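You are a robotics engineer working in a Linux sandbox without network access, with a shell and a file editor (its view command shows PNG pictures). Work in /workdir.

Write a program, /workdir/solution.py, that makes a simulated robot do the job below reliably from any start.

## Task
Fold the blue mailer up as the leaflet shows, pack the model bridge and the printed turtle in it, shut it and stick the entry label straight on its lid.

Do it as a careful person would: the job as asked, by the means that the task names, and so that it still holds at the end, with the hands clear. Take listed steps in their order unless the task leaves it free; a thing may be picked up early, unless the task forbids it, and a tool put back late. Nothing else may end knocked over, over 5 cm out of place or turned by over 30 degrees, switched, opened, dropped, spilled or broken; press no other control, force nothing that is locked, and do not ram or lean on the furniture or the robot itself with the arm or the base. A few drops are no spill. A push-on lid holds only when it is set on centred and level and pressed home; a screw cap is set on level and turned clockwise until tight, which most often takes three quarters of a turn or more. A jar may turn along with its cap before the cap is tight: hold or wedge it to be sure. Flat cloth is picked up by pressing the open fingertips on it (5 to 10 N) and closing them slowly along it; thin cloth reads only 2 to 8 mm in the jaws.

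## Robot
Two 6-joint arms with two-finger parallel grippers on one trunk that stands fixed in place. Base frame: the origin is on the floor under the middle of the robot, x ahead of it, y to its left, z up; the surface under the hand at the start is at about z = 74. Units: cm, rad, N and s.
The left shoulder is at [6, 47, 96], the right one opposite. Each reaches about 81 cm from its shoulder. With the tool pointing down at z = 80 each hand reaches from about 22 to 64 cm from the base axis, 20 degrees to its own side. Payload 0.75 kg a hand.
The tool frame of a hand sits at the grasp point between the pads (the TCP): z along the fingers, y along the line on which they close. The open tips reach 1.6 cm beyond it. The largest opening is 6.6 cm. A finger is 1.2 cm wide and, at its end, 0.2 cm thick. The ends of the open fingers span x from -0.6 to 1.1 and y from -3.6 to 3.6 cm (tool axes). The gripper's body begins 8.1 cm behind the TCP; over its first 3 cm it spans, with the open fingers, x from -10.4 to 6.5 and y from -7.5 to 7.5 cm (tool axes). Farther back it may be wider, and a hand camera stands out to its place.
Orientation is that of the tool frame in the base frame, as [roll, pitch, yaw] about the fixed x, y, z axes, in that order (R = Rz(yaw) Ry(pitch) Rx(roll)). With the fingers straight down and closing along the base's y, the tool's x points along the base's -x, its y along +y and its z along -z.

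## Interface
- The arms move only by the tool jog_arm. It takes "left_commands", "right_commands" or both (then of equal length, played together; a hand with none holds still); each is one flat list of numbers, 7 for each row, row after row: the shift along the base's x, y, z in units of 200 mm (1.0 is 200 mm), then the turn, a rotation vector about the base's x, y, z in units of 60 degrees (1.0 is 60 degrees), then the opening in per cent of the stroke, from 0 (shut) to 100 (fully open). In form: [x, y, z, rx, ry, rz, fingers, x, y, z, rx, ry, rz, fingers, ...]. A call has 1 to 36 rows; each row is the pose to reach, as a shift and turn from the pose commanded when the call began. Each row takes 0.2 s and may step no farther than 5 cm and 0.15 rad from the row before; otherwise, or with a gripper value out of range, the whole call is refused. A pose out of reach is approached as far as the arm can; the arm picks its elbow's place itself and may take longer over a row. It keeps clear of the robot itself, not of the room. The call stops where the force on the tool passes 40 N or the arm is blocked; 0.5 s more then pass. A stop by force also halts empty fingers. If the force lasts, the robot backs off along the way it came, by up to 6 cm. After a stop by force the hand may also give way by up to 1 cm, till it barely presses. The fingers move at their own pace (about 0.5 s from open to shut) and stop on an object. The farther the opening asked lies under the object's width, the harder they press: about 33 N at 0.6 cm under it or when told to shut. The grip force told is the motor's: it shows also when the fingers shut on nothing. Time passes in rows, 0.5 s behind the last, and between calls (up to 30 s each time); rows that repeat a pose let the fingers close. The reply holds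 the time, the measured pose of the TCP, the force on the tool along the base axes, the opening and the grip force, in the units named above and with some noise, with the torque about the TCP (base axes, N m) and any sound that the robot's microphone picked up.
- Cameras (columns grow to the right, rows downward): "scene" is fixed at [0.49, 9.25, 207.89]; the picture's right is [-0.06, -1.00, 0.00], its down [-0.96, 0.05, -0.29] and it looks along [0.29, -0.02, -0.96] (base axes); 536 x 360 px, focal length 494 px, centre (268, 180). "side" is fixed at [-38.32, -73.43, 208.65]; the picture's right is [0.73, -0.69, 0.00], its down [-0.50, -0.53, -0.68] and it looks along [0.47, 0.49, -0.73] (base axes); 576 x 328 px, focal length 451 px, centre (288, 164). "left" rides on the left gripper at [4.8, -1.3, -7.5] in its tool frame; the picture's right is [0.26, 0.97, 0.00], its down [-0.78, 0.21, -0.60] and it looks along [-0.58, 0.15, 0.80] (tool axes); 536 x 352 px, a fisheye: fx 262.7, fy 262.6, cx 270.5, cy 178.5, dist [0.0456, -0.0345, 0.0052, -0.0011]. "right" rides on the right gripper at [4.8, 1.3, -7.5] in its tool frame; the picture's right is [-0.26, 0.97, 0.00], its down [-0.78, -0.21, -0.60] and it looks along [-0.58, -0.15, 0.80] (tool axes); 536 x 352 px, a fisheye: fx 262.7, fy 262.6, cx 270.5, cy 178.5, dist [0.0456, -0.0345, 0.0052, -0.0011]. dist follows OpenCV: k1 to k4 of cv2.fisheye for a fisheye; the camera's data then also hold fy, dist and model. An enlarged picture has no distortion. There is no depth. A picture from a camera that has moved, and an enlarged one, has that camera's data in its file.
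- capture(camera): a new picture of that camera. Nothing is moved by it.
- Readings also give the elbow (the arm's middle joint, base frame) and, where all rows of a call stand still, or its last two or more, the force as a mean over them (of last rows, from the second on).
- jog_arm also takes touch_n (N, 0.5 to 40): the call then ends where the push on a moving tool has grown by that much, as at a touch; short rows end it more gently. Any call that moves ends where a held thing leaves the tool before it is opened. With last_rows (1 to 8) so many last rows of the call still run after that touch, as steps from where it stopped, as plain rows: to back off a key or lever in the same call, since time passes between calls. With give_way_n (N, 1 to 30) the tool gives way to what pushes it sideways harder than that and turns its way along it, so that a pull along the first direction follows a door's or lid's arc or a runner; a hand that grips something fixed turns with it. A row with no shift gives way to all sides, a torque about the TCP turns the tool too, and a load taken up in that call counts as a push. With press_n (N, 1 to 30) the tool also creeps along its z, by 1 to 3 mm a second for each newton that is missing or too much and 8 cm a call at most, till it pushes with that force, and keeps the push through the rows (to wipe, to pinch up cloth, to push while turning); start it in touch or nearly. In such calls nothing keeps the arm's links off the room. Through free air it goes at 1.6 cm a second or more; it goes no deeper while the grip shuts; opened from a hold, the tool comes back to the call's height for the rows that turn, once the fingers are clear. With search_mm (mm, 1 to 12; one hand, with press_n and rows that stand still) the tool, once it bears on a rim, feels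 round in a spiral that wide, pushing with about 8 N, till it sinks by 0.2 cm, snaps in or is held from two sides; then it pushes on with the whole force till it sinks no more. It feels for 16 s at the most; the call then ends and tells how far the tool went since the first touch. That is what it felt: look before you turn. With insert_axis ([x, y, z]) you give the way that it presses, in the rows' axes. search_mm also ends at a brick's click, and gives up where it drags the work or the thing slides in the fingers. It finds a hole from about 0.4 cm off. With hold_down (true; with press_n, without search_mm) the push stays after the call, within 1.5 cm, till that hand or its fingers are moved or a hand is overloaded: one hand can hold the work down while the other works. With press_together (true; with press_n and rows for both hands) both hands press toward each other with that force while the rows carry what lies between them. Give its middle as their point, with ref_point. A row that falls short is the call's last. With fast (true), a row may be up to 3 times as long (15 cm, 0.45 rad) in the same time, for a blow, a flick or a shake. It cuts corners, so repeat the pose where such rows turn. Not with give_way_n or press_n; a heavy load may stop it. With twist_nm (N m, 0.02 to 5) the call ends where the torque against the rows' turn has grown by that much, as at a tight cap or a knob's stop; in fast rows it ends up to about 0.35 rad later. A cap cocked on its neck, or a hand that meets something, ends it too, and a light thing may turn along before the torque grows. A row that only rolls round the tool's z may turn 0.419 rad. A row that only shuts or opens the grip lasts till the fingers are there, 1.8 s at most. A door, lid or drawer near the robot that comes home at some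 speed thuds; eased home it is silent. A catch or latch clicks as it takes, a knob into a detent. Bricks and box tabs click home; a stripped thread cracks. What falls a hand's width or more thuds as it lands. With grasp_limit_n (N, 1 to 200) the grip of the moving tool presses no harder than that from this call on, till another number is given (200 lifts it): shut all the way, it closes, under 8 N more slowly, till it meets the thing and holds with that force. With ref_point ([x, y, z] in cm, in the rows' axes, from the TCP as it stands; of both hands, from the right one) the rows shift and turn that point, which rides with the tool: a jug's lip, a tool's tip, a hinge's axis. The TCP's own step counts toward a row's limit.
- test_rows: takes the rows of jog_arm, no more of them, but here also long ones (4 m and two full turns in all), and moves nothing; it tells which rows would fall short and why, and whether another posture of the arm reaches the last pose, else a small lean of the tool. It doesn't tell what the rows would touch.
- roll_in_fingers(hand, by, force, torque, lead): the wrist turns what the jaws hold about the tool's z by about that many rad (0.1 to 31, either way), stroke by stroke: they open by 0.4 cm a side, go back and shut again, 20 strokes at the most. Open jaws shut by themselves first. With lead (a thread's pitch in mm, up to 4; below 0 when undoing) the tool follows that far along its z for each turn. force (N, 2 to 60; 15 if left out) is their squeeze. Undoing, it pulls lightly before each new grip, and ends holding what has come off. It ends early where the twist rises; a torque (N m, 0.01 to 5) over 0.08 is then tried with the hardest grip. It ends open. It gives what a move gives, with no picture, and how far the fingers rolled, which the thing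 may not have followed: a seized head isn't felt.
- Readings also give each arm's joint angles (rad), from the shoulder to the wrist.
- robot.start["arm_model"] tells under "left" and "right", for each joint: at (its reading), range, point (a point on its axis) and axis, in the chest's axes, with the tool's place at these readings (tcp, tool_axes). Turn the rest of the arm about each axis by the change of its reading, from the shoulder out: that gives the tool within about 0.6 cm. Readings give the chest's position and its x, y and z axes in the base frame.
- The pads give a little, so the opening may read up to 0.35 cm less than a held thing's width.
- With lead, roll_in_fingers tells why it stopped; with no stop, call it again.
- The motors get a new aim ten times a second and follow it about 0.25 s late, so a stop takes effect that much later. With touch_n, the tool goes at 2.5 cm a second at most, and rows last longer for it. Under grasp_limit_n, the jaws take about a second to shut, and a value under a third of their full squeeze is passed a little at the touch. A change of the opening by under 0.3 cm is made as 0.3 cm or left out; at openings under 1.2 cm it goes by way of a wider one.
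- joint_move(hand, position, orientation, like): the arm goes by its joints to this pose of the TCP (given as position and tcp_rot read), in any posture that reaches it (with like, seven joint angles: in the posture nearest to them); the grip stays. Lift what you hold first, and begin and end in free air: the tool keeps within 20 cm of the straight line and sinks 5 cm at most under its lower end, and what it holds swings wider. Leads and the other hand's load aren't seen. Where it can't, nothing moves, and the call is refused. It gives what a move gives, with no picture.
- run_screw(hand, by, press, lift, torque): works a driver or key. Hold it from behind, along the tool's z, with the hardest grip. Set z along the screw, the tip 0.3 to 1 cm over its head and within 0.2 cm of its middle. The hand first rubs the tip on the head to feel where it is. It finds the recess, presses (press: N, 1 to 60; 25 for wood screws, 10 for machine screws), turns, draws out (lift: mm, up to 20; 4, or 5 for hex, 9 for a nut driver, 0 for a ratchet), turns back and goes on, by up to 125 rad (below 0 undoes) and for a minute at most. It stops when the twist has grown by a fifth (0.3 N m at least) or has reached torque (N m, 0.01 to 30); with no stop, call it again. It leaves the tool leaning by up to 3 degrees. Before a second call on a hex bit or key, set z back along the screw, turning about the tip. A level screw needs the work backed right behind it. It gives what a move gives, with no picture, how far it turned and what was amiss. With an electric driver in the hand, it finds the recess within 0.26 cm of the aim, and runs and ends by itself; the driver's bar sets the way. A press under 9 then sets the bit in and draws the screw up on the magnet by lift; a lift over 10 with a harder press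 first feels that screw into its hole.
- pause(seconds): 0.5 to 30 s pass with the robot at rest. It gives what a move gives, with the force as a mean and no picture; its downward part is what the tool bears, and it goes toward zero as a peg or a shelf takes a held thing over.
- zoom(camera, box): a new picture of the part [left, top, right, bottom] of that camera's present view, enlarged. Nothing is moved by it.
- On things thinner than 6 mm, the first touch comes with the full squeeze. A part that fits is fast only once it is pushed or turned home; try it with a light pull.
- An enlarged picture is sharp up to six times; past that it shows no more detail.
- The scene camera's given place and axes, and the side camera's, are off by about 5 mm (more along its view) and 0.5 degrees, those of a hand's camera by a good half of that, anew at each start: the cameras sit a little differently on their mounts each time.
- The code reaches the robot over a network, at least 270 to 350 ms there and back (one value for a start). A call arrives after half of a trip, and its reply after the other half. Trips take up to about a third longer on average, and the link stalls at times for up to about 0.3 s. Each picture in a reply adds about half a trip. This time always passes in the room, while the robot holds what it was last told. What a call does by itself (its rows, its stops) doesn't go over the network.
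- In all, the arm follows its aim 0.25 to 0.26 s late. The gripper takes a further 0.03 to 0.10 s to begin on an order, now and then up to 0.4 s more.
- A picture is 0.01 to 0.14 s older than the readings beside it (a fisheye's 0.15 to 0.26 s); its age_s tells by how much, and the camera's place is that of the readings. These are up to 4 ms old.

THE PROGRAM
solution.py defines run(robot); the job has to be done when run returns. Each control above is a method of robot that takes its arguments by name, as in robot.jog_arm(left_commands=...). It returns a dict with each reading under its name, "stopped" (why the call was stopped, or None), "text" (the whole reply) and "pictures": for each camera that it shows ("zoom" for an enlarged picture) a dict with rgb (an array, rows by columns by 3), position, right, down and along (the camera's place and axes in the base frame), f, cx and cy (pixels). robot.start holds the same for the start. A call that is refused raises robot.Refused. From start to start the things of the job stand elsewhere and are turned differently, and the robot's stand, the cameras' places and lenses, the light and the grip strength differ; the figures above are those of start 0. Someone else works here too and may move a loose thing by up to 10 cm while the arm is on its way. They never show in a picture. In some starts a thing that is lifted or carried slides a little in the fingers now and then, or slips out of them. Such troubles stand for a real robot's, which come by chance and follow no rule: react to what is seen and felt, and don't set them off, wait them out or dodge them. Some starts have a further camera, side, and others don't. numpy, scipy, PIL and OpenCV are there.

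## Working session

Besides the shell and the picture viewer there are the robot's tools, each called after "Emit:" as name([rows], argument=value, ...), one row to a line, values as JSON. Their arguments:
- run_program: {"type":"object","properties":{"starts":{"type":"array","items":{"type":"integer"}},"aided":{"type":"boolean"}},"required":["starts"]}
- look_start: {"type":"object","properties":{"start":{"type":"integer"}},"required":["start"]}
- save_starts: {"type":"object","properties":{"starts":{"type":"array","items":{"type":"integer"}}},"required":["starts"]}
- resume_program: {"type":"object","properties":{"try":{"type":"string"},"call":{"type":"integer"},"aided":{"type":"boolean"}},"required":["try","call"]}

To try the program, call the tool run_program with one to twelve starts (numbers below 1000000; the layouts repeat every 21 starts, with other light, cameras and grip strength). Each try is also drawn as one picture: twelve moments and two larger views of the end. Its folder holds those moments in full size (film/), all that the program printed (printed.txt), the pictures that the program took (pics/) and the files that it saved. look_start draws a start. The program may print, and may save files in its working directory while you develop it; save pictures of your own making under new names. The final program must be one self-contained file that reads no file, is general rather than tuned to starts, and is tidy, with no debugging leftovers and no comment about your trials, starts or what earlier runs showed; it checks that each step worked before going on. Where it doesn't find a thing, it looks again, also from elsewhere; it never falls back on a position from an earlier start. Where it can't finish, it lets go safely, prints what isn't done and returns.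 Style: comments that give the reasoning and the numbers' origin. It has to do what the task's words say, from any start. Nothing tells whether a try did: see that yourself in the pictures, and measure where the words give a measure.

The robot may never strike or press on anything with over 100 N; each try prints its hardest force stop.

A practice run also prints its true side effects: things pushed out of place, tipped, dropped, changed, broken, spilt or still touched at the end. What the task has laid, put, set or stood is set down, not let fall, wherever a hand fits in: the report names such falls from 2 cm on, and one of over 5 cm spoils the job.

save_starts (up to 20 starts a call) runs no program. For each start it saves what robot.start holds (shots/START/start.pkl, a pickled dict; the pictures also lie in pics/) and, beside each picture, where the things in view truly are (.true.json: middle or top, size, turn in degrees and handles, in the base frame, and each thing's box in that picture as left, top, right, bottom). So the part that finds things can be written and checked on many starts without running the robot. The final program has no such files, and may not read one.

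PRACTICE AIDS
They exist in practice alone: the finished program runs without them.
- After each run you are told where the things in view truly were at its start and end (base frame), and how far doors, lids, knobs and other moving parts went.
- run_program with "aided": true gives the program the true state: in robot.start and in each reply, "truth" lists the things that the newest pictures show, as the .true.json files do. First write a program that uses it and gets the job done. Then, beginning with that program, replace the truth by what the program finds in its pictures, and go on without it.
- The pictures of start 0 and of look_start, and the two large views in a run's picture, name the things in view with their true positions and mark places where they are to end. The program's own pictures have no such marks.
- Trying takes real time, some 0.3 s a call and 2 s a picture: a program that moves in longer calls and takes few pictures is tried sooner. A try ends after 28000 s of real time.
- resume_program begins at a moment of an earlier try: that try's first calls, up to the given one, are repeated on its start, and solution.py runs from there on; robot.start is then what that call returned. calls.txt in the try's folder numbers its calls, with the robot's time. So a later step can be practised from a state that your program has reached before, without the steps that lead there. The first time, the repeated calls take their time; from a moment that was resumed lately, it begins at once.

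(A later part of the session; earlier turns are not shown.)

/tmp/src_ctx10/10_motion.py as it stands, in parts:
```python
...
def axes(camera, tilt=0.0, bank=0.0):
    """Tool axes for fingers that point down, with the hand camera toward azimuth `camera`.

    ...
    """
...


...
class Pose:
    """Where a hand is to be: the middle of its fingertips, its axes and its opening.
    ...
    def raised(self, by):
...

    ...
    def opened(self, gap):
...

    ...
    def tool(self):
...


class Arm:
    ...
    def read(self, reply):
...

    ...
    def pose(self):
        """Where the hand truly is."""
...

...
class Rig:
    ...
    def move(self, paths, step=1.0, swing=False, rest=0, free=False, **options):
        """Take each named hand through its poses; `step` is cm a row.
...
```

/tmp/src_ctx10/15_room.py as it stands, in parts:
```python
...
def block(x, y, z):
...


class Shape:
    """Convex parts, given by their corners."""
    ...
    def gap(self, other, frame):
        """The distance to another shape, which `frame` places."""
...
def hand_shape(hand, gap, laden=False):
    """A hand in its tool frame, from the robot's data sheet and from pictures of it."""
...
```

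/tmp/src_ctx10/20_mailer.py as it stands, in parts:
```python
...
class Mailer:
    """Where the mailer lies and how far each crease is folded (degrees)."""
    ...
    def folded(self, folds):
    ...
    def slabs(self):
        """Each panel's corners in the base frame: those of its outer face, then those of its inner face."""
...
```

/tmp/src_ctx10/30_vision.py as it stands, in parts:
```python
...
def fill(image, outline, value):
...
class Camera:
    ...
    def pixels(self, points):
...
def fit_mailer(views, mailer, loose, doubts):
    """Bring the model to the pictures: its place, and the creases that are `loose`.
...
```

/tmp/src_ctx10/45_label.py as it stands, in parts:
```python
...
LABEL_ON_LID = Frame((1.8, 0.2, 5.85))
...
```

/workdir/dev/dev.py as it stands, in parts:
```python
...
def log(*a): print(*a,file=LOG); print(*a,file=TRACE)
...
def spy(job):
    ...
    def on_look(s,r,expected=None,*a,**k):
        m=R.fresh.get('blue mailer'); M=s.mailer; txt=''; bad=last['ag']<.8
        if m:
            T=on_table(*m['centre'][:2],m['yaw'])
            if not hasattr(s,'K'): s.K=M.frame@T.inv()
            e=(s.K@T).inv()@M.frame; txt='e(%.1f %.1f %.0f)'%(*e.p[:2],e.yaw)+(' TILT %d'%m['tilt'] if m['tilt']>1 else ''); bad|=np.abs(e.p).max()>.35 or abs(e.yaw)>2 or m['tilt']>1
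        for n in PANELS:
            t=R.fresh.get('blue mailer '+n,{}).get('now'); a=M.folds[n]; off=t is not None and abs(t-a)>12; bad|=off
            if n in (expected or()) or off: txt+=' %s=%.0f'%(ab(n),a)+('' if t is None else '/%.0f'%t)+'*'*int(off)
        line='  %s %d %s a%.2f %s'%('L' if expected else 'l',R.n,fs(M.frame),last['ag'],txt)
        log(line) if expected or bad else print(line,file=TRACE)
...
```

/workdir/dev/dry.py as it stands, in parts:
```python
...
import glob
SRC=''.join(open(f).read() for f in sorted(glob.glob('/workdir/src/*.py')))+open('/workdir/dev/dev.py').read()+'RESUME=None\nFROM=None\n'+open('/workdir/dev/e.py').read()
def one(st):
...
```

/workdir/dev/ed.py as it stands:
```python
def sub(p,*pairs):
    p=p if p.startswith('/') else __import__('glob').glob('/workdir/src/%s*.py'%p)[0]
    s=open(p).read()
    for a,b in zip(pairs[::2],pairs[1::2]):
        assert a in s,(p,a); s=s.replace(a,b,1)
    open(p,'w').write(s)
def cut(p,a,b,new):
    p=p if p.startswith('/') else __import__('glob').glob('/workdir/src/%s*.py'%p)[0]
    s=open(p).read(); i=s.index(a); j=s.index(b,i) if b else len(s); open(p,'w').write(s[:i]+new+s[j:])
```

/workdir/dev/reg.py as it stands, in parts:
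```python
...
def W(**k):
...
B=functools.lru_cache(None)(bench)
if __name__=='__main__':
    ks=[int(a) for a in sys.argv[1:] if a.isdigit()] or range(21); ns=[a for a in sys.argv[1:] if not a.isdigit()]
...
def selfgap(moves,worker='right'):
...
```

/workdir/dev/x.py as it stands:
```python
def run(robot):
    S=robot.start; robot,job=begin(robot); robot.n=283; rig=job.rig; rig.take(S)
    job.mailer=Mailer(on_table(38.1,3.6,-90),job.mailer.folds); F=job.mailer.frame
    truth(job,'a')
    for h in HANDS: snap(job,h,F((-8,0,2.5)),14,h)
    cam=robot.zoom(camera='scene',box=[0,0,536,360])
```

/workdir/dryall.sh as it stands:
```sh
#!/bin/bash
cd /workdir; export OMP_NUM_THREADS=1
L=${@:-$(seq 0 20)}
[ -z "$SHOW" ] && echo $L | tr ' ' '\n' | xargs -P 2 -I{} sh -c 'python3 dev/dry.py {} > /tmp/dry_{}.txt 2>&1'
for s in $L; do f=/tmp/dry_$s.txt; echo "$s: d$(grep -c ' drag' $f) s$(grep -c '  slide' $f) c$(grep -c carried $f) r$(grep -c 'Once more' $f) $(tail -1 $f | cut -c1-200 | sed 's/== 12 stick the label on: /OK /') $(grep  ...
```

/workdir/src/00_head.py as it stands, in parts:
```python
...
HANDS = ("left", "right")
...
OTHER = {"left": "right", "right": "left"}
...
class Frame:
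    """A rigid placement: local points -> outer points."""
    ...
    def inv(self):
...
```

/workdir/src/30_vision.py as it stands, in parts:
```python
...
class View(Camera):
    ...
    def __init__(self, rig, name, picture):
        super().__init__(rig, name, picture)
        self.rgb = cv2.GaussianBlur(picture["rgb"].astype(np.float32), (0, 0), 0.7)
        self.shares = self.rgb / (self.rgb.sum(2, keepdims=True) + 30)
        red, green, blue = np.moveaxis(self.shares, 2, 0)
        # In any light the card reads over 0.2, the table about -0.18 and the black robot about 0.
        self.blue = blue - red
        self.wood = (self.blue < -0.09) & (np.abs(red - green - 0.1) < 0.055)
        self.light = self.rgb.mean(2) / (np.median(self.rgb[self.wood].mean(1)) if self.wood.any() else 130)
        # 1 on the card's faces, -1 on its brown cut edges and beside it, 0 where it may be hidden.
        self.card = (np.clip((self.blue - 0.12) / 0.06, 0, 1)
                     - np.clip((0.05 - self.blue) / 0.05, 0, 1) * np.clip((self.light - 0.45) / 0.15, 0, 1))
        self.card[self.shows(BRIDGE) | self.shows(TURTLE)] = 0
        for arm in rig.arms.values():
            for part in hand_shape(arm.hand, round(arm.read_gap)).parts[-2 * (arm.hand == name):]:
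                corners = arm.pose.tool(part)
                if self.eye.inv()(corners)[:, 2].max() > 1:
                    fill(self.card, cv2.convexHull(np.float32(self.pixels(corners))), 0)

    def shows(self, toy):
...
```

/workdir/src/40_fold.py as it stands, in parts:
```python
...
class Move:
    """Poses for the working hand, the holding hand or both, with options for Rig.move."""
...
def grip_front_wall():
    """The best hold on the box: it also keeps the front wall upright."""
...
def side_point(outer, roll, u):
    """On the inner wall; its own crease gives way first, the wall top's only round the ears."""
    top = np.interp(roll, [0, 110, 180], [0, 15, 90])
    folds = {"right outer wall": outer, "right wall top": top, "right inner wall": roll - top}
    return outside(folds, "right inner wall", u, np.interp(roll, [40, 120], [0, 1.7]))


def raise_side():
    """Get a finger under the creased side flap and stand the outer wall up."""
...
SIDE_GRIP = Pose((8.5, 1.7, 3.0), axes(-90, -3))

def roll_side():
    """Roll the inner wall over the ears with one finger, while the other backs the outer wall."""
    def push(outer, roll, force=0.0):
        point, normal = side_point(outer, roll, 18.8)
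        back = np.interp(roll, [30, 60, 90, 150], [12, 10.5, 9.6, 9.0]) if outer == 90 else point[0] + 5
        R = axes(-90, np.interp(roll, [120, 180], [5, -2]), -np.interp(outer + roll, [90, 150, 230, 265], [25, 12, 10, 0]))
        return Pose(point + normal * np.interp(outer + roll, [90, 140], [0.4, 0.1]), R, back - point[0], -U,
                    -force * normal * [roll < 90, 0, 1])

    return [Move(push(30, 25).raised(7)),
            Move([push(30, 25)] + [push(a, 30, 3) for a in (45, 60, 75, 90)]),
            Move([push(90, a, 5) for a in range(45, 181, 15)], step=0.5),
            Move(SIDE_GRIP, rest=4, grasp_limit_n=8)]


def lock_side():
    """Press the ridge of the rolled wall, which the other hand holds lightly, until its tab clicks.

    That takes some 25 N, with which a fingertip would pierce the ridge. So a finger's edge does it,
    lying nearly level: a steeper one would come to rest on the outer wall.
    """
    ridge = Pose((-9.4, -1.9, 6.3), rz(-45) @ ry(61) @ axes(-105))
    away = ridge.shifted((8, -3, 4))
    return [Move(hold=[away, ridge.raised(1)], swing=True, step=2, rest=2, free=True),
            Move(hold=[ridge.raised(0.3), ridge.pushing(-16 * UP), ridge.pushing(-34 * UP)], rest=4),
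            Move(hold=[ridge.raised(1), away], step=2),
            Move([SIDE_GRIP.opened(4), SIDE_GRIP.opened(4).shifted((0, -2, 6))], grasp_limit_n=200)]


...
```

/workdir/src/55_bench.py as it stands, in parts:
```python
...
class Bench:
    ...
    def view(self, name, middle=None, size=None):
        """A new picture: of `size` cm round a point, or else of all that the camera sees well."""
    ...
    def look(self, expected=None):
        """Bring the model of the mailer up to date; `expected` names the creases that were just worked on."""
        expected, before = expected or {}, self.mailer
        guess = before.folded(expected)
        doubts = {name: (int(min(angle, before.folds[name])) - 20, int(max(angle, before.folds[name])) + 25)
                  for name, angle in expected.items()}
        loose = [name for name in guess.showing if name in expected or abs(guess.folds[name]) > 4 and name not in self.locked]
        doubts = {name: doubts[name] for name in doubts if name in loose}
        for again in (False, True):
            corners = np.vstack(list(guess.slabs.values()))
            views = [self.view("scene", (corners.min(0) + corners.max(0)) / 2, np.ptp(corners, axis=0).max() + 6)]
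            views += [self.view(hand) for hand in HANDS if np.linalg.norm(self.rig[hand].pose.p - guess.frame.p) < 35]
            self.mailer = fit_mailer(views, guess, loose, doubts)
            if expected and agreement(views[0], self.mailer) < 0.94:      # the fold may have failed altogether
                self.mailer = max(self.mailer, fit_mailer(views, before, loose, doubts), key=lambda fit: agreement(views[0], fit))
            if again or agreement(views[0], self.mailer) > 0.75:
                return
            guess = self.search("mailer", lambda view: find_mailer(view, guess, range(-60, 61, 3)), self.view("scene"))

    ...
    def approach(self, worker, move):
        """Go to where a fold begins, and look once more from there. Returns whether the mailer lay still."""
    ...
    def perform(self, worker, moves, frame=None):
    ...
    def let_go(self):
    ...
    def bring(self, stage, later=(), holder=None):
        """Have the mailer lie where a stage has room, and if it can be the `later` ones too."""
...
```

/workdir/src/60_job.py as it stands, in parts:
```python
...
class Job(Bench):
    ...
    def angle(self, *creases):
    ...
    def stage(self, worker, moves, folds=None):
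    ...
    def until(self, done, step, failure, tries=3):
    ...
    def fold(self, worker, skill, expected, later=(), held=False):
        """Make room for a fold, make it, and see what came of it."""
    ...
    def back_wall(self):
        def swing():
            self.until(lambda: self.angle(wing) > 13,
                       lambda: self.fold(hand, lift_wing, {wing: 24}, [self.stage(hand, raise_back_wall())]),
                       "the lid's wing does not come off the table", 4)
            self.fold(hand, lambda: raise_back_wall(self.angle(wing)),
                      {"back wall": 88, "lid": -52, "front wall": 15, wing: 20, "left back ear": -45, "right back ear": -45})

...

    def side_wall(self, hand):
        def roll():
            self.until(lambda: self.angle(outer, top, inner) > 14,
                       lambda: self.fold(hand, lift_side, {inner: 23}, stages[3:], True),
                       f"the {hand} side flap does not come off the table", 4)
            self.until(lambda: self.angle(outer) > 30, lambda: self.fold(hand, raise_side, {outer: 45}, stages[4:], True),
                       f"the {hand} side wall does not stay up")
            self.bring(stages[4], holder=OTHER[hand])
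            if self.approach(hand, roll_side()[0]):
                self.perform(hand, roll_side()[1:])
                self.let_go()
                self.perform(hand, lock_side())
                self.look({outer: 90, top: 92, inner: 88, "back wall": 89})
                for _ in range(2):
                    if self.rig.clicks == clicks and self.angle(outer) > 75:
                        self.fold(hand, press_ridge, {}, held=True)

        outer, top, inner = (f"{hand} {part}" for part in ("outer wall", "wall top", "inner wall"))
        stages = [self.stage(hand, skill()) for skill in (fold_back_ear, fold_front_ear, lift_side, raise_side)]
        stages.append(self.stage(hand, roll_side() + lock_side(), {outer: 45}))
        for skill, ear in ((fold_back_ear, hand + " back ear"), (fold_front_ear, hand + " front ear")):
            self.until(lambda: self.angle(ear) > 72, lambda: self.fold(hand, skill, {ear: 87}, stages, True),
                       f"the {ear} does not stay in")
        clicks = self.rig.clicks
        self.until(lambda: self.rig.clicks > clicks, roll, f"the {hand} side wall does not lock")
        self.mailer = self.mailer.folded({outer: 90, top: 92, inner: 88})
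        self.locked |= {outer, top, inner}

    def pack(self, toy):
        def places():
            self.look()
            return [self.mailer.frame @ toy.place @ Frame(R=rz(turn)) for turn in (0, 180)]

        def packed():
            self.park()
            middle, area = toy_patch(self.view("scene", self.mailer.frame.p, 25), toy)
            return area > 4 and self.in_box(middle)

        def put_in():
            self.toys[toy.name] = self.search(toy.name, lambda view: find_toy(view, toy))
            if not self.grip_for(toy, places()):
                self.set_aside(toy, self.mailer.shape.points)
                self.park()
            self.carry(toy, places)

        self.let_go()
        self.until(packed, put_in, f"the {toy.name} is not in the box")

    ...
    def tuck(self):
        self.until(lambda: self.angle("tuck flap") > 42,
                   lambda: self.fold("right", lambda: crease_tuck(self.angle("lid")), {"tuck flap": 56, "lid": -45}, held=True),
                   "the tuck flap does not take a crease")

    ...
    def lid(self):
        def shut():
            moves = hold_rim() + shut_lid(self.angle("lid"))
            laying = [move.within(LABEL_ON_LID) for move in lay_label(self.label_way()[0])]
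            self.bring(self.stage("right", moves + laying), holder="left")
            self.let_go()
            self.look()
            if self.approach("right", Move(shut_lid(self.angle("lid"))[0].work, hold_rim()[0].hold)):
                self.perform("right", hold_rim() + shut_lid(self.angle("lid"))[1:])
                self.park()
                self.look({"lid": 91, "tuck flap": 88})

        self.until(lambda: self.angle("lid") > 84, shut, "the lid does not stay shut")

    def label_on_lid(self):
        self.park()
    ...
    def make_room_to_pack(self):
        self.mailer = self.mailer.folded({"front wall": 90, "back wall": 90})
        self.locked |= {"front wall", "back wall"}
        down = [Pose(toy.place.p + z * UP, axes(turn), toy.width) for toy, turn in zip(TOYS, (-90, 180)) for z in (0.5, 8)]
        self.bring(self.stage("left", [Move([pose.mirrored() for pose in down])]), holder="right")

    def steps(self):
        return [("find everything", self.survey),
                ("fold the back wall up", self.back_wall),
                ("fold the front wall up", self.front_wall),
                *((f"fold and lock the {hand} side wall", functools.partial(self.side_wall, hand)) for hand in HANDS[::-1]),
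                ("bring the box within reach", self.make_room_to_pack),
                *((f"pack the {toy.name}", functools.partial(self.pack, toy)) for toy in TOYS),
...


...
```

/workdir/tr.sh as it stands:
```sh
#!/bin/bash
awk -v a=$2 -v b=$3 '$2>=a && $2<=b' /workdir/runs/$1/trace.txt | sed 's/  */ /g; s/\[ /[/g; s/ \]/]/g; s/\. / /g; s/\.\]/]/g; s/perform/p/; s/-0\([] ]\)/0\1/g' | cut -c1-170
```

Emit:
resume_program(try="080_start13", call=283, aided=true)

```text
start 13: the program ran to its end; ended at 627 s after 4 calls; force stops 0; side effects: cp box front is still touched; cp box left side is still touched; cp box left inner is still touched; picture: runs/081_start13/film.png
truly, at the start (base frame, cm): blue mailer middle [29.8, -9.0, 74.1], turned -75.0 degrees; model bridge middle [44.5, 15.3, 74.9], turned 132.0 degrees; blue mailer inside top [30.2, -8.9, 74.3], turned -75.0 degrees; printed turtle middle [46.8, 26.4, 74.8], turned -13.0 degrees; entry label middle [47.8, -35.9, 81.5], turned -108.0 degrees; blue mailer right wall top middle [33.7, -23.4, 74.1], turned to -0.0 degrees (shut 90.0, open 0.0); blue mailer right outer wall middle [32.8, -20.3, 74.1], turned to -0.0 degrees (shut 90.0, open 0.0); blue mailer right inner wall middle [34.4, -26.4, 74.1], turned to -0.0 degrees (shut 90.0, open 0.0); blue mailer left inner wall middle [25.2, 8.3, 74.1], turned to -0.0 degrees (shut 90.0, open 0.0); blue mailer left wall top middle [26.0, 5.4, 74.1], turned to -0.0 degrees (shut 90.0, open 0.0); blue mailer right back ear middle [39.6, -17.3, 74.1], turned to 0.0 degrees (shut 90.0, open 0.0); blue mailer left outer wall middle [26.8, 2.3, 74.1], turned to -0.0 degrees (shut 90.0, open 0.0); blue mailer left back ear middle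 [34.2, 3.0, 74.1], turned to 0.0 degrees (shut 90.0, open 0.0); blue mailer right front ear middle [25.4, -21.1, 74.1], turned to -0.0 degrees (shut 90.0, open 0.0); blue mailer left front ear middle [20.0, -0.8, 74.1], turned to -0.0 degrees (shut 90.0, open 0.0); blue mailer right lid wing middle [46.7, -14.7, 74.1], turned to 0.0 degrees (shut 90.0, open 0.0)
truly, at the end (base frame, cm): blue mailer middle [38.2, 3.6, 74.3], turned -90.0 degrees; model bridge middle [46.2, 46.0, 74.9], turned -179.0 degrees; blue mailer inside top [38.6, 3.6, 74.4], turned -90.0 degrees; printed turtle middle [38.8, 51.9, 74.8], turned 1.0 degrees; entry label middle [47.8, -35.9, 81.5], turned -108.0 degrees; blue mailer left back ear middle [40.7, 12.2, 77.0], turned to 89.3 degrees (shut 90.0, open 0.0); blue mailer left wall top middle [38.0, 12.2, 79.9], turned to 97.6 degrees (shut 90.0, open 0.0); blue mailer left inner wall middle [38.1, 10.9, 77.3], turned to 62.9 degrees (shut 90.0, open 0.0); blue mailer left outer wall middle [38.1, 12.5, 77.1], turned to 89.0 degrees (shut 90.0, open 0.0); blue mailer front wall middle [33.6, 3.6, 77.0], turned to 91.3 degrees (shut 90.0, open 0.0); blue mailer left front ear middle [35.5, 12.1, 76.8], turned to 89.3 degrees (shut 90.0, open 0.0); blue mailer right front ear middle [35.6, -4.9, 76.8], turned to 89.4 degrees (shut 90.0, open 0.0); blue mailer right inner wall middle [38.2, -4.5, 77.3], turned to 95.6 degrees (shut 90.0, open 0.0); blue mailer right wall top middle [38.1, -4.9, 80.0], turned to 83.6 degrees (shut 90.0, open 0.0); blue mailer right outer wall middle [38.2, -5.2, 77.1], turned to 89.5 degrees (shut 90.0, open 0.0); blue mailer left lid wing middle [45.8, 13.3, 83.3], turned to 17.9 degrees (shut 90.0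, open 0.0)
truly, parts that move: blue mailer right wall top turns from 90 (shut) to 0 (open) degrees: -0 at the start, -0 to 84.6 on the way, 83.6 at the end; blue mailer right outer wall turns from 90 (shut) to 0 (open) degrees: -0 at the start, -0 to 90.4 on the way, 89.5 at the end; blue mailer right inner wall turns from 90 (shut) to 0 (open) degrees: -0 at the start, -0 to 110.2 on the way, 95.6 at the end; blue mailer left inner wall turns from 90 (shut) to 0 (open) degrees: -0 at the start, -0 to 62.9 on the way, 62.9 at the end; blue mailer left wall top turns from 90 (shut) to 0 (open) degrees: -0 at the start, -0 to 98.8 on the way, 97.6 at the end; blue mailer right back ear turns from 90 (shut) to 0 (open) degrees: 0 at the start, -43.1 to 155.3 on the way, 89.4 at the end; blue mailer left outer wall turns from 90 (shut) to 0 (open) degrees: -0 at the start, -0 to 90.4 on the way, 89 at the end; blue mailer left back ear turns from 90 (shut) to 0 (open) degrees: 0 at the start, -43.9 to 161.4 on the way, 89.3 at the end
```

```bash
cd /workdir
cat > /tmp/e.py <<'E'
exec(open('/workdir/dev/ed.py').read())
cut('40','def roll_side','def lock_side','''def roll_side(risen=45, rolled=0):
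    """Roll the inner wall over the ears with one finger, while the other backs the outer wall.

    Its tab has to be forced over the floor for the last 20 degrees, so the squeeze is made low down.
    `risen` and `rolled` are how far the outer wall and the rest of the flap stand folded.
    """
    def push(outer, roll, force=0.0):
        point, normal = side_point(outer, roll, np.interp(roll, [105, 150], [18.8, 20.4]))
        back = np.interp(roll, [30, 60, 90, 150], [12, 10.5, 9.6, 9.1]) if outer == 90 else point[0] + 5
        R = axes(-90, 5, -np.interp(outer + roll, [90, 150, 200, 245], [25, 12, 10, 0]))
        return Pose(point + normal * np.interp(outer + roll, [90, 140], [0.4, 0.1]), R, back - point[0], -U,
                    -force * normal * [roll < 90, 0, 1])

    first = max(30, rolled)
    start = push(risen - 15, first - 5)
    squeeze = Pose((8.5, 0.7, 0.8), axes(-90, 5))
    return [Move(start.raised(7)),
            Move([start] + [push(a, first, 3) for a in np.linspace(risen, 90, 4)]),
            Move([push(90, a, 5) for a in range(45, 166, 15) if a > first], step=0.5),
            Move([squeeze.opened(1), squeeze], step=0.3, rest=5, grasp_limit_n=200),
            Move([squeeze.opened(1.6), SIDE_GRIP.opened(1.6), SIDE_GRIP], rest=4, grasp_limit_n=8)]


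''')
sub('40','np.interp(roll, [40, 120], [0, 1.7])','np.interp(roll, [40, 120], [0, 0.7])')
sub('60','''            if self.approach(hand, roll_side()[0]):
                self.perform(hand, roll_side()[1:])
''','''            first, *rest = roll_side(self.angle(outer), self.angle(top, inner))
            if self.approach(hand, first):
                self.perform(hand, rest)
''')
E
python3 /tmp/e.py; cat > /tmp/t.py <<'E'
exec(open('/workdir/dev/reg.py').read().replace("__name__=='__main__'","0"))
print(selfgap(grip_front_wall()+roll_side()),selfgap(grip_front_wall()+roll_side(51,94)))
M=Mailer(Frame(),{**BOX,**W(lid=-52,rlw=18)})
for n in('lid','right lid wing','tuck flap','back wall','front wall'):
    S=Shape([M.slabs[n]]); print(n,min((round(S.gap(hand_shape('right',round(p.gap)),p.tool),1),i,j) for i,m in enumerate(roll_side()) for j,p in enumerate(m.work)))
E
export OMP_NUM_THREADS=1; python3 /tmp/t.py;  python3 dev/reg.py rollL rollR 5 3 7 1; python3 dev/rep.py 080_start13:275 ; ./mk.sh dev/e.py 080_start13:3
```

```text
hh2.5@5.3 tab5.7@1.0 hh2.5@4.4 tab5.7@1.0
lid (np.float64(0.7), 4, 1)
right lid wing (np.float64(0.8), 4, 1)
tuck flap (np.float64(0.1), 4, 1)
back wall (np.float64(0.8), 4, 1)
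front wall (np.float64(2.2), 2, 7)
   rollL 5 (36 9 -90) 0.5 Hcmd0.7@9.2 Hplat0.9@8.0 Hj11.5@9.1 Wj52.0@13.1
   rollL 7 (40 8 -85) 1.9 Hj11.9@9.1 Hsing1.9@8.1
   rollL 1 (37 8 -90) 1.9 Hcmd1.1@9.2 Hj11.9@9.1 Hplat1.9@8.0
   rollR 5 (36 8 -95) 0.8 Wfeed0.8@13.1 Wlabel0.9@13.1 Hcmd1.2@9.2 Hplat1.5@8.0 Hj31.9@8.0 Wj12.2@7.1
   rollR 3 (42 6 -110) 1.4 Wj51.4@13.1 Wlabel1.5@4.0 Wj11.7@5.8 Wsing1.8@4.0 Hj32.0@9.1
   rollR 7 (42 2 -80) 1.1 Wfeed0.9@13.1 Wj11.5@7.1
   rollR 1 (37 8 -90) 1.6 Wj11.6@7.1 Hcmd1.8@9.2 Hplat1.9@8.0 Wlabel2.1@13.1
[('scene', 273), ('left', 274), ('right', 275)] fw=90/91 bw=91/90 lid=-55/ lfe=86/87 lbe=95/ low=42/ liw=25/16 rfe=82/89 rbe=90/89 row=90/90 rwt=92/84 riw=88/96
resume runs/080_start13 call 221
```

View /tmp/a.png

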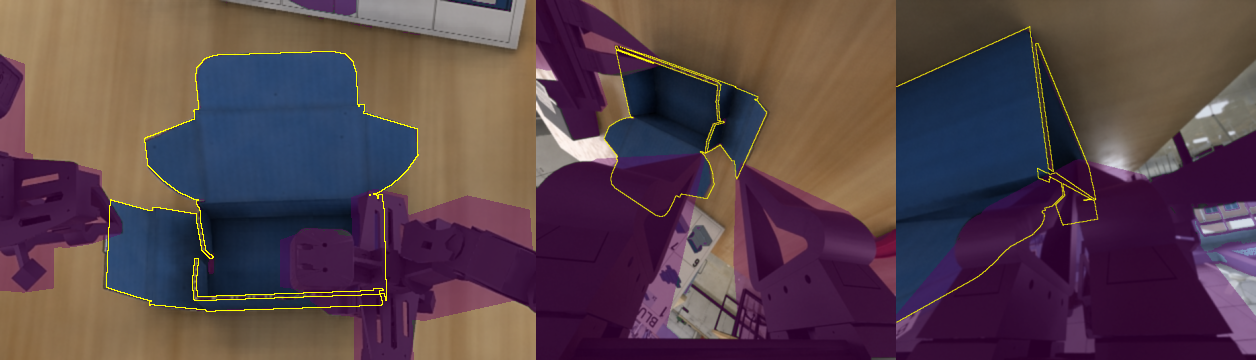

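Emit:
resume_program(try="080_start13", call=221, aided=true)

```text
start 13: the program ran to its end; ended at 1121 s after 287 calls; force stops 1, the hardest at 40 N; side effects: none; picture: runs/082_start13/film.png
truly, at the start (base frame, cm): blue mailer middle [29.8, -9.0, 74.1], turned -75.0 degrees; model bridge middle [44.5, 15.3, 74.9], turned 132.0 degrees; blue mailer inside top [30.2, -8.9, 74.3], turned -75.0 degrees; printed turtle middle [46.8, 26.4, 74.8], turned -13.0 degrees; entry label middle [47.8, -35.9, 81.5], turned -108.0 degrees; blue mailer right wall top middle [33.7, -23.4, 74.1], turned to -0.0 degrees (shut 90.0, open 0.0); blue mailer right outer wall middle [32.8, -20.3, 74.1], turned to -0.0 degrees (shut 90.0, open 0.0); blue mailer right inner wall middle [34.4, -26.4, 74.1], turned to -0.0 degrees (shut 90.0, open 0.0); blue mailer left inner wall middle [25.2, 8.3, 74.1], turned to -0.0 degrees (shut 90.0, open 0.0); blue mailer left wall top middle [26.0, 5.4, 74.1], turned to -0.0 degrees (shut 90.0, open 0.0); blue mailer right back ear middle [39.6, -17.3, 74.1], turned to 0.0 degrees (shut 90.0, open 0.0); blue mailer left outer wall middle [26.8, 2.3, 74.1], turned to -0.0 degrees (shut 90.0, open 0.0); blue mailer left back ear middle [34.2, 3.0, 74.1], turned to 0.0 degrees (shut 90.0, open 0.0); blue mailer right front ear middle [25.4, -21.1, 74.1], turned to -0.0 degrees (shut 90.0, open 0.0); blue mailer left front ear middle [20.0, -0.8, 74.1], turned to -0.0 degrees (shut 90.0, open 0.0); blue mailer right lid wing middle [46.7, -14.7, 74.1], turned to 0.0 degrees (shut 90.0, open 0.0)
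truly, at the end (base frame, cm): blue mailer middle [35.1, -1.1, 74.1], turned -83.0 degrees; blue mailer inside top [35.4, -1.1, 74.3], turned -83.0 degrees; printed turtle middle [36.0, -4.1, 75.1], turned 4.0 degrees; entry label middle [35.0, -3.0, 79.8], turned -82.0 degrees; label feeder middle [52.4, -37.4, 77.7], turned -108.0 degrees; blue mailer right wall top middle [36.1, -9.6, 79.8], turned to 93.7 degrees (shut 90.0, open 0.0); blue mailer right outer wall middle [36.1, -9.9, 77.0], turned to 89.5 degrees (shut 90.0, open 0.0); blue mailer right front ear middle [33.4, -9.9, 76.9], turned to 89.4 degrees (shut 90.0, open 0.0); blue mailer right lid wing middle [36.1, -8.7, 77.6], turned to 90.7 degrees (shut 90.0, open 0.0); blue mailer right inner wall middle [36.0, -9.2, 77.0], turned to 85.6 degrees (shut 90.0, open 0.0); blue mailer right back ear middle [38.6, -9.2, 76.8], turned to 89.4 degrees (shut 90.0, open 0.0); blue mailer lid middle [35.1, -1.1, 79.6], turned to 91.5 degrees (shut 90.0, open 0.0); blue mailer front wall middle [30.4, -1.7, 77.0], turned to 89.1 degrees (shut 90.0, open 0.0); blue mailer tuck flap middle [30.7, -1.6, 76.9], turned to 88.0 degrees (shut 90.0, open 0.0); blue mailer back wall middle [39.6, -0.5, 77.0], turned to 91.3 degrees (shut 90.0, open 0.0)
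truly, parts that move: blue mailer right wall top turns from 90 (shut) to 0 (open) degrees: -0 at the start, -0 to 95 on the way, 93.7 at the end; blue mailer right outer wall turns from 90 (shut) to 0 (open) degrees: -0 at the start, -0 to 90.5 on the way, 89.5 at the end; blue mailer right inner wall turns from 90 (shut) to 0 (open) degrees: -0 at the start, -0 to 110.2 on the way, 85.6 at the end; blue mailer left inner wall turns from 90 (shut) to 0 (open) degrees: -0 at the start, -0 to 102.6 on the way, 84.8 at the end; blue mailer left wall top turns from 90 (shut) to 0 (open) degrees: -0 at the start, -0 to 98.2 on the way, 94.4 at the end; blue mailer right back ear turns from 90 (shut) to 0 (open) degrees: 0 at the start, -43.1 to 155.3 on the way, 89.4 at the end; blue mailer left outer wall turns from 90 (shut) to 0 (open) degrees: -0 at the start, -0 to 90.4 on the way, 89.5 at the end; blue mailer left back ear turns from 90 (shut) to 0 (open) degrees: 0 at the start, -43.9 to 162.2 on the way, 89.4 at the end
```

```bash
cd /workdir; grep -v "^  l .*) llw=[0-9/*]*$" runs/082_start13/log.txt | cut -c1-160;  ./tr.sh 082_start13 282 288 | cut -c1-70
```

```text
  L 243 (38.1 3.6 -89) a0.98 e(-0.2 0.1 0) lbe=96/95
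  L 253 (38.1 3.7 -89) a0.98 e(-0.2 0.1 1) lfe=87/86
  L 265 (38.2 3.7 -89) a0.98 e(-0.2 0.2 -0) liw=20/15
  L 275 (38.2 3.7 -89) a0.98 e(-0.3 0.2 -0) low=43
  !! 288 heard: click
  L 293 (38.3 3.7 -88) a0.99 e(-0.1 0.0 -0) bw=90/90 low=91/90 lwt=105/89* liw=87/90
== 4: call 293, 655 s sim, 279 real
== 5: call 305, 681 s sim, 307 real
  carried 323 turtle box
== 6: call 325, 727 s sim, 350 real
  carried 342 bridge box
== 7: call 344, 765 s sim, 393 real
  L 365 (39.1 3.9 -84) a0.97 e(-0.1 0.1 1) lid=-56 llw=91/89
== 8: call 365, 807 s sim, 472 real
  !! 367 stopped in row 2 (right hand): FORCE at 40 N 
  slide 386 (33.0 3.0 -95) got (33.2 3.1 -95)
  L 397 (33.1 3.2 -94) a0.98 e(-0.0 -0.0 0) lid=-52 tf=54/54
== 9: call 397, 870 s sim, 594 real
  slide 403 (32.0 10.5 -100) got (32.1 10.4 -101)
  L 414 (32.2 10.4 -100) a0.96 e(-0.1 0.1 2) lid=-57 rlw=90/91
== 10: call 414, 916 s sim, 696 real
  slide 421 (34.0 -1.5 -80) got (34.1 -1.5 -81)
  L 442 (34.7 -1.4 -83) a0.98 e(-0.1 -0.1 -0) lid=91 tf=88
== 11: call 442, 985 s sim, 818 real
  label_in 444 None
  l 454 (34.7 -1.3 -83) a0.78 e(-0.1 -0.0 0)
  label_in 455 (0.2 -0.8 0)
  l 469 (34.7 -1.3 -83) a0.70 e(-0.1 -0.0 0)
  label_in 470 (0.1 -0.3 1)
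  l 477 (34.7 -1.3 -83) a0.70 e(-0.1 -0.1 0)
  label_in 478 (0.1 -0.3 1)
  l 485 (34.7 -1.3 -83) a0.70 e(-0.1 -0.0 0)
  label_in 486 (0.1 -0.3 1)
  l 493 (34.7 -1.3 -83) a0.70 e(-0.1 -0.1 0)
  label_in 494 (0.1 -0.3 1)
  l 507 (34.7 -1.3 -83) a0.69 e(-0.1 -0.1 0)
  label_in 508 (0.1 -0.3 1)
== 12: call 508, 1118 s sim, 980 real
 m 282 f l [-7.8 0.7 1.1] e[0.2 0.1 0.6] F[-3 -3 13] g2.5 | r [2.8 -4.
 m 283 f l [-8.5 0.7 0.8] e[0.1 0.2 0.6] F[-1 -1 4] g0.8 | r [2.8 -4.6
 m 284 f l [-8.5 1.7 3] e[0.1 0.2 0] F[-6 -5 0] g0.9 | r [2.8 -4.6 3.4
 m 285 f r [2.8 -4.6 8.4] e[-0.1 0.2 0] F[-1 0 -5] g4.0
 m 287 f r [-9.4 -1.9 7.3] e[-0.1 0.1 0] F[6 -2 4] g0.0
 !! 288 heard: click
 m 288 f r [-9.4 -1.9 6.3] e[0.1 -0.1 -0.3] F[-5 4 25] g0.0
```

View /workdir/runs/082_start13/film.png

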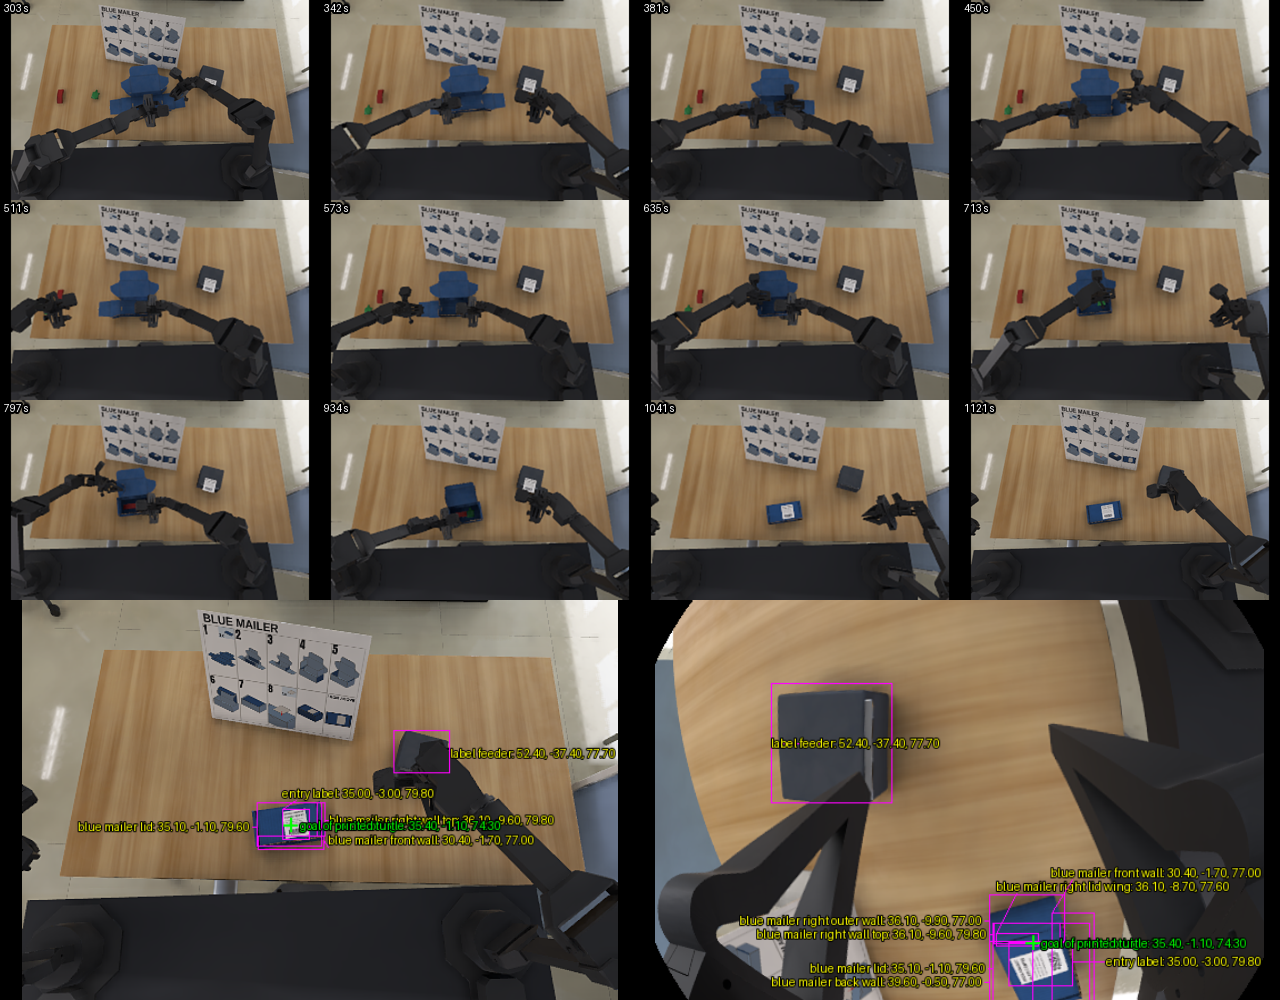

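```bash
cd /workdir
cat > /tmp/e.py <<'E'
exec(open('/workdir/dev/ed.py').read())
sub('30','''                corners = arm.pose.tool(part)
                if self.eye.inv()(corners)[:, 2].max() > 1:
                    fill(self.card, cv2.convexHull(np.float32(self.pixels(corners))), 0)
''','''                self.hide(arm.pose.tool(part))

    def hide(self, corners):
        """Take nothing for known about the card behind a convex thing."""
        if self.eye.inv()(corners)[:, 2].max() > 1:
            fill(self.card, cv2.convexHull(np.float32(self.pixels(corners))), 0)
''')
sub('55','''            self.mailer = fit_mailer(views, guess, loose, doubts)
''','''            for view in views if "lid" in self.locked else ():
                view.hide((guess.frame @ LABEL_ON_LID)(block((-3.5, 3.5), (-3.8, 3.5), [0])))
            self.mailer = fit_mailer(views, guess, loose, doubts)
''')
cut('60','    def side_wall','    def pack','''    def ears(self, hand):
        later = [self.stage(hand, skill()) for skill in (fold_front_ear, lift_side, raise_side, roll_side, lock_side)]
        for skill, ear in ((fold_back_ear, hand + " back ear"), (fold_front_ear, hand + " front ear")):
            self.until(lambda: self.angle(ear) > 72, lambda: self.fold(hand, skill, {ear: 88}, later, True),
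                       f"the {ear} does not stay in")

    def side_wall(self, hand):
        def roll():
            self.until(lambda: self.angle(outer, top, inner) > 13,
                       lambda: self.fold(hand, lift_side, {inner: 20}, [raising, rolling], True),
                       f"the {hand} side flap does not come off the table", 4)
            self.until(lambda: self.angle(outer) > 30, lambda: self.fold(hand, raise_side, {outer: 45}, [rolling], True),
                       f"the {hand} side wall does not stay up")
            self.bring(rolling, holder=OTHER[hand])
            first, *rest = roll_side(self.angle(outer), self.angle(top, inner))
            if self.approach(hand, first):
                self.perform(hand, rest)
                self.let_go()
                self.perform(hand, lock_side())
                self.look({**home, "back wall": 89})
                for _ in range(2):
                    if self.rig.clicks == clicks and self.angle(outer) > 75:
                        self.fold(hand, press_ridge, {}, held=True)

        outer, top, inner = home = {f"{hand} {part}": 90 for part in ("outer wall", "wall top", "inner wall")}
        raising, rolling = self.stage(hand, raise_side()), self.stage(hand, roll_side() + lock_side(), {outer: 45})
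        clicks = self.rig.clicks
        self.until(lambda: self.rig.clicks > clicks, roll, f"the {hand} side wall does not lock")
        self.lock(home)

    def lock(self, folds):
        """From now on these creases cannot move."""
        self.mailer = self.mailer.folded(folds)
        self.locked |= set(folds)

''')
sub('60','''        self.mailer = self.mailer.folded({"front wall": 90, "back wall": 90})
        self.locked |= {"front wall", "back wall"}
''','''        self.lock({"front wall": 90, "back wall": 90})
''','''shut, "the lid does not stay shut")
''','''shut, "the lid does not stay shut")
        self.lock({"lid": 91})
''','''                *((f"fold and lock''','''                *((f"fold the {hand} ears in", functools.partial(self.ears, hand)) for hand in HANDS),
                *((f"fold and lock''')
sub('/workdir/dev/dev.py',"abs(t-a)>12;","abs(t-a)>(25 if 'wing' in n and a<50 else 14);")
E
python3 /tmp/e.py; sed -i 's/== 12 stick the label on: /== 14: /' dryall.sh; ./dryall.sh 5 3; ./mk.sh
cat > sum.sh <<'E'
#!/bin/bash
# sum.sh RUN: one line per start, then its irregularities
cd /workdir/runs
for d in $1_start*; do f=$d/log.txt; echo "## ${d#*_} d$(grep -c ' drag' $f) s$(grep -c '  slide' $f) L$(grep -c '  L ' $f) $(tail -1 $f | cut -c1-220)"; grep -E '^  (!!|P) ' $f | grep -v 'heard: click$' | cut -c3-110 | head -${2:-6}; done
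E
chmod +x sum.sh
```

```text
5: d3 s9 c3 r0 FAIL 14 stick the label on 502 AttributeError("'V' object has no attribute 'hide'") look:1606 < label_on_lid:1986 < stick_label:2006 
3: d3 s9 c3 r0 FAIL 14 stick the label on 485 AttributeError("'V' object has no attribute 'hide'") look:1606 < label_on_lid:1986 < stick_label:2006 
```

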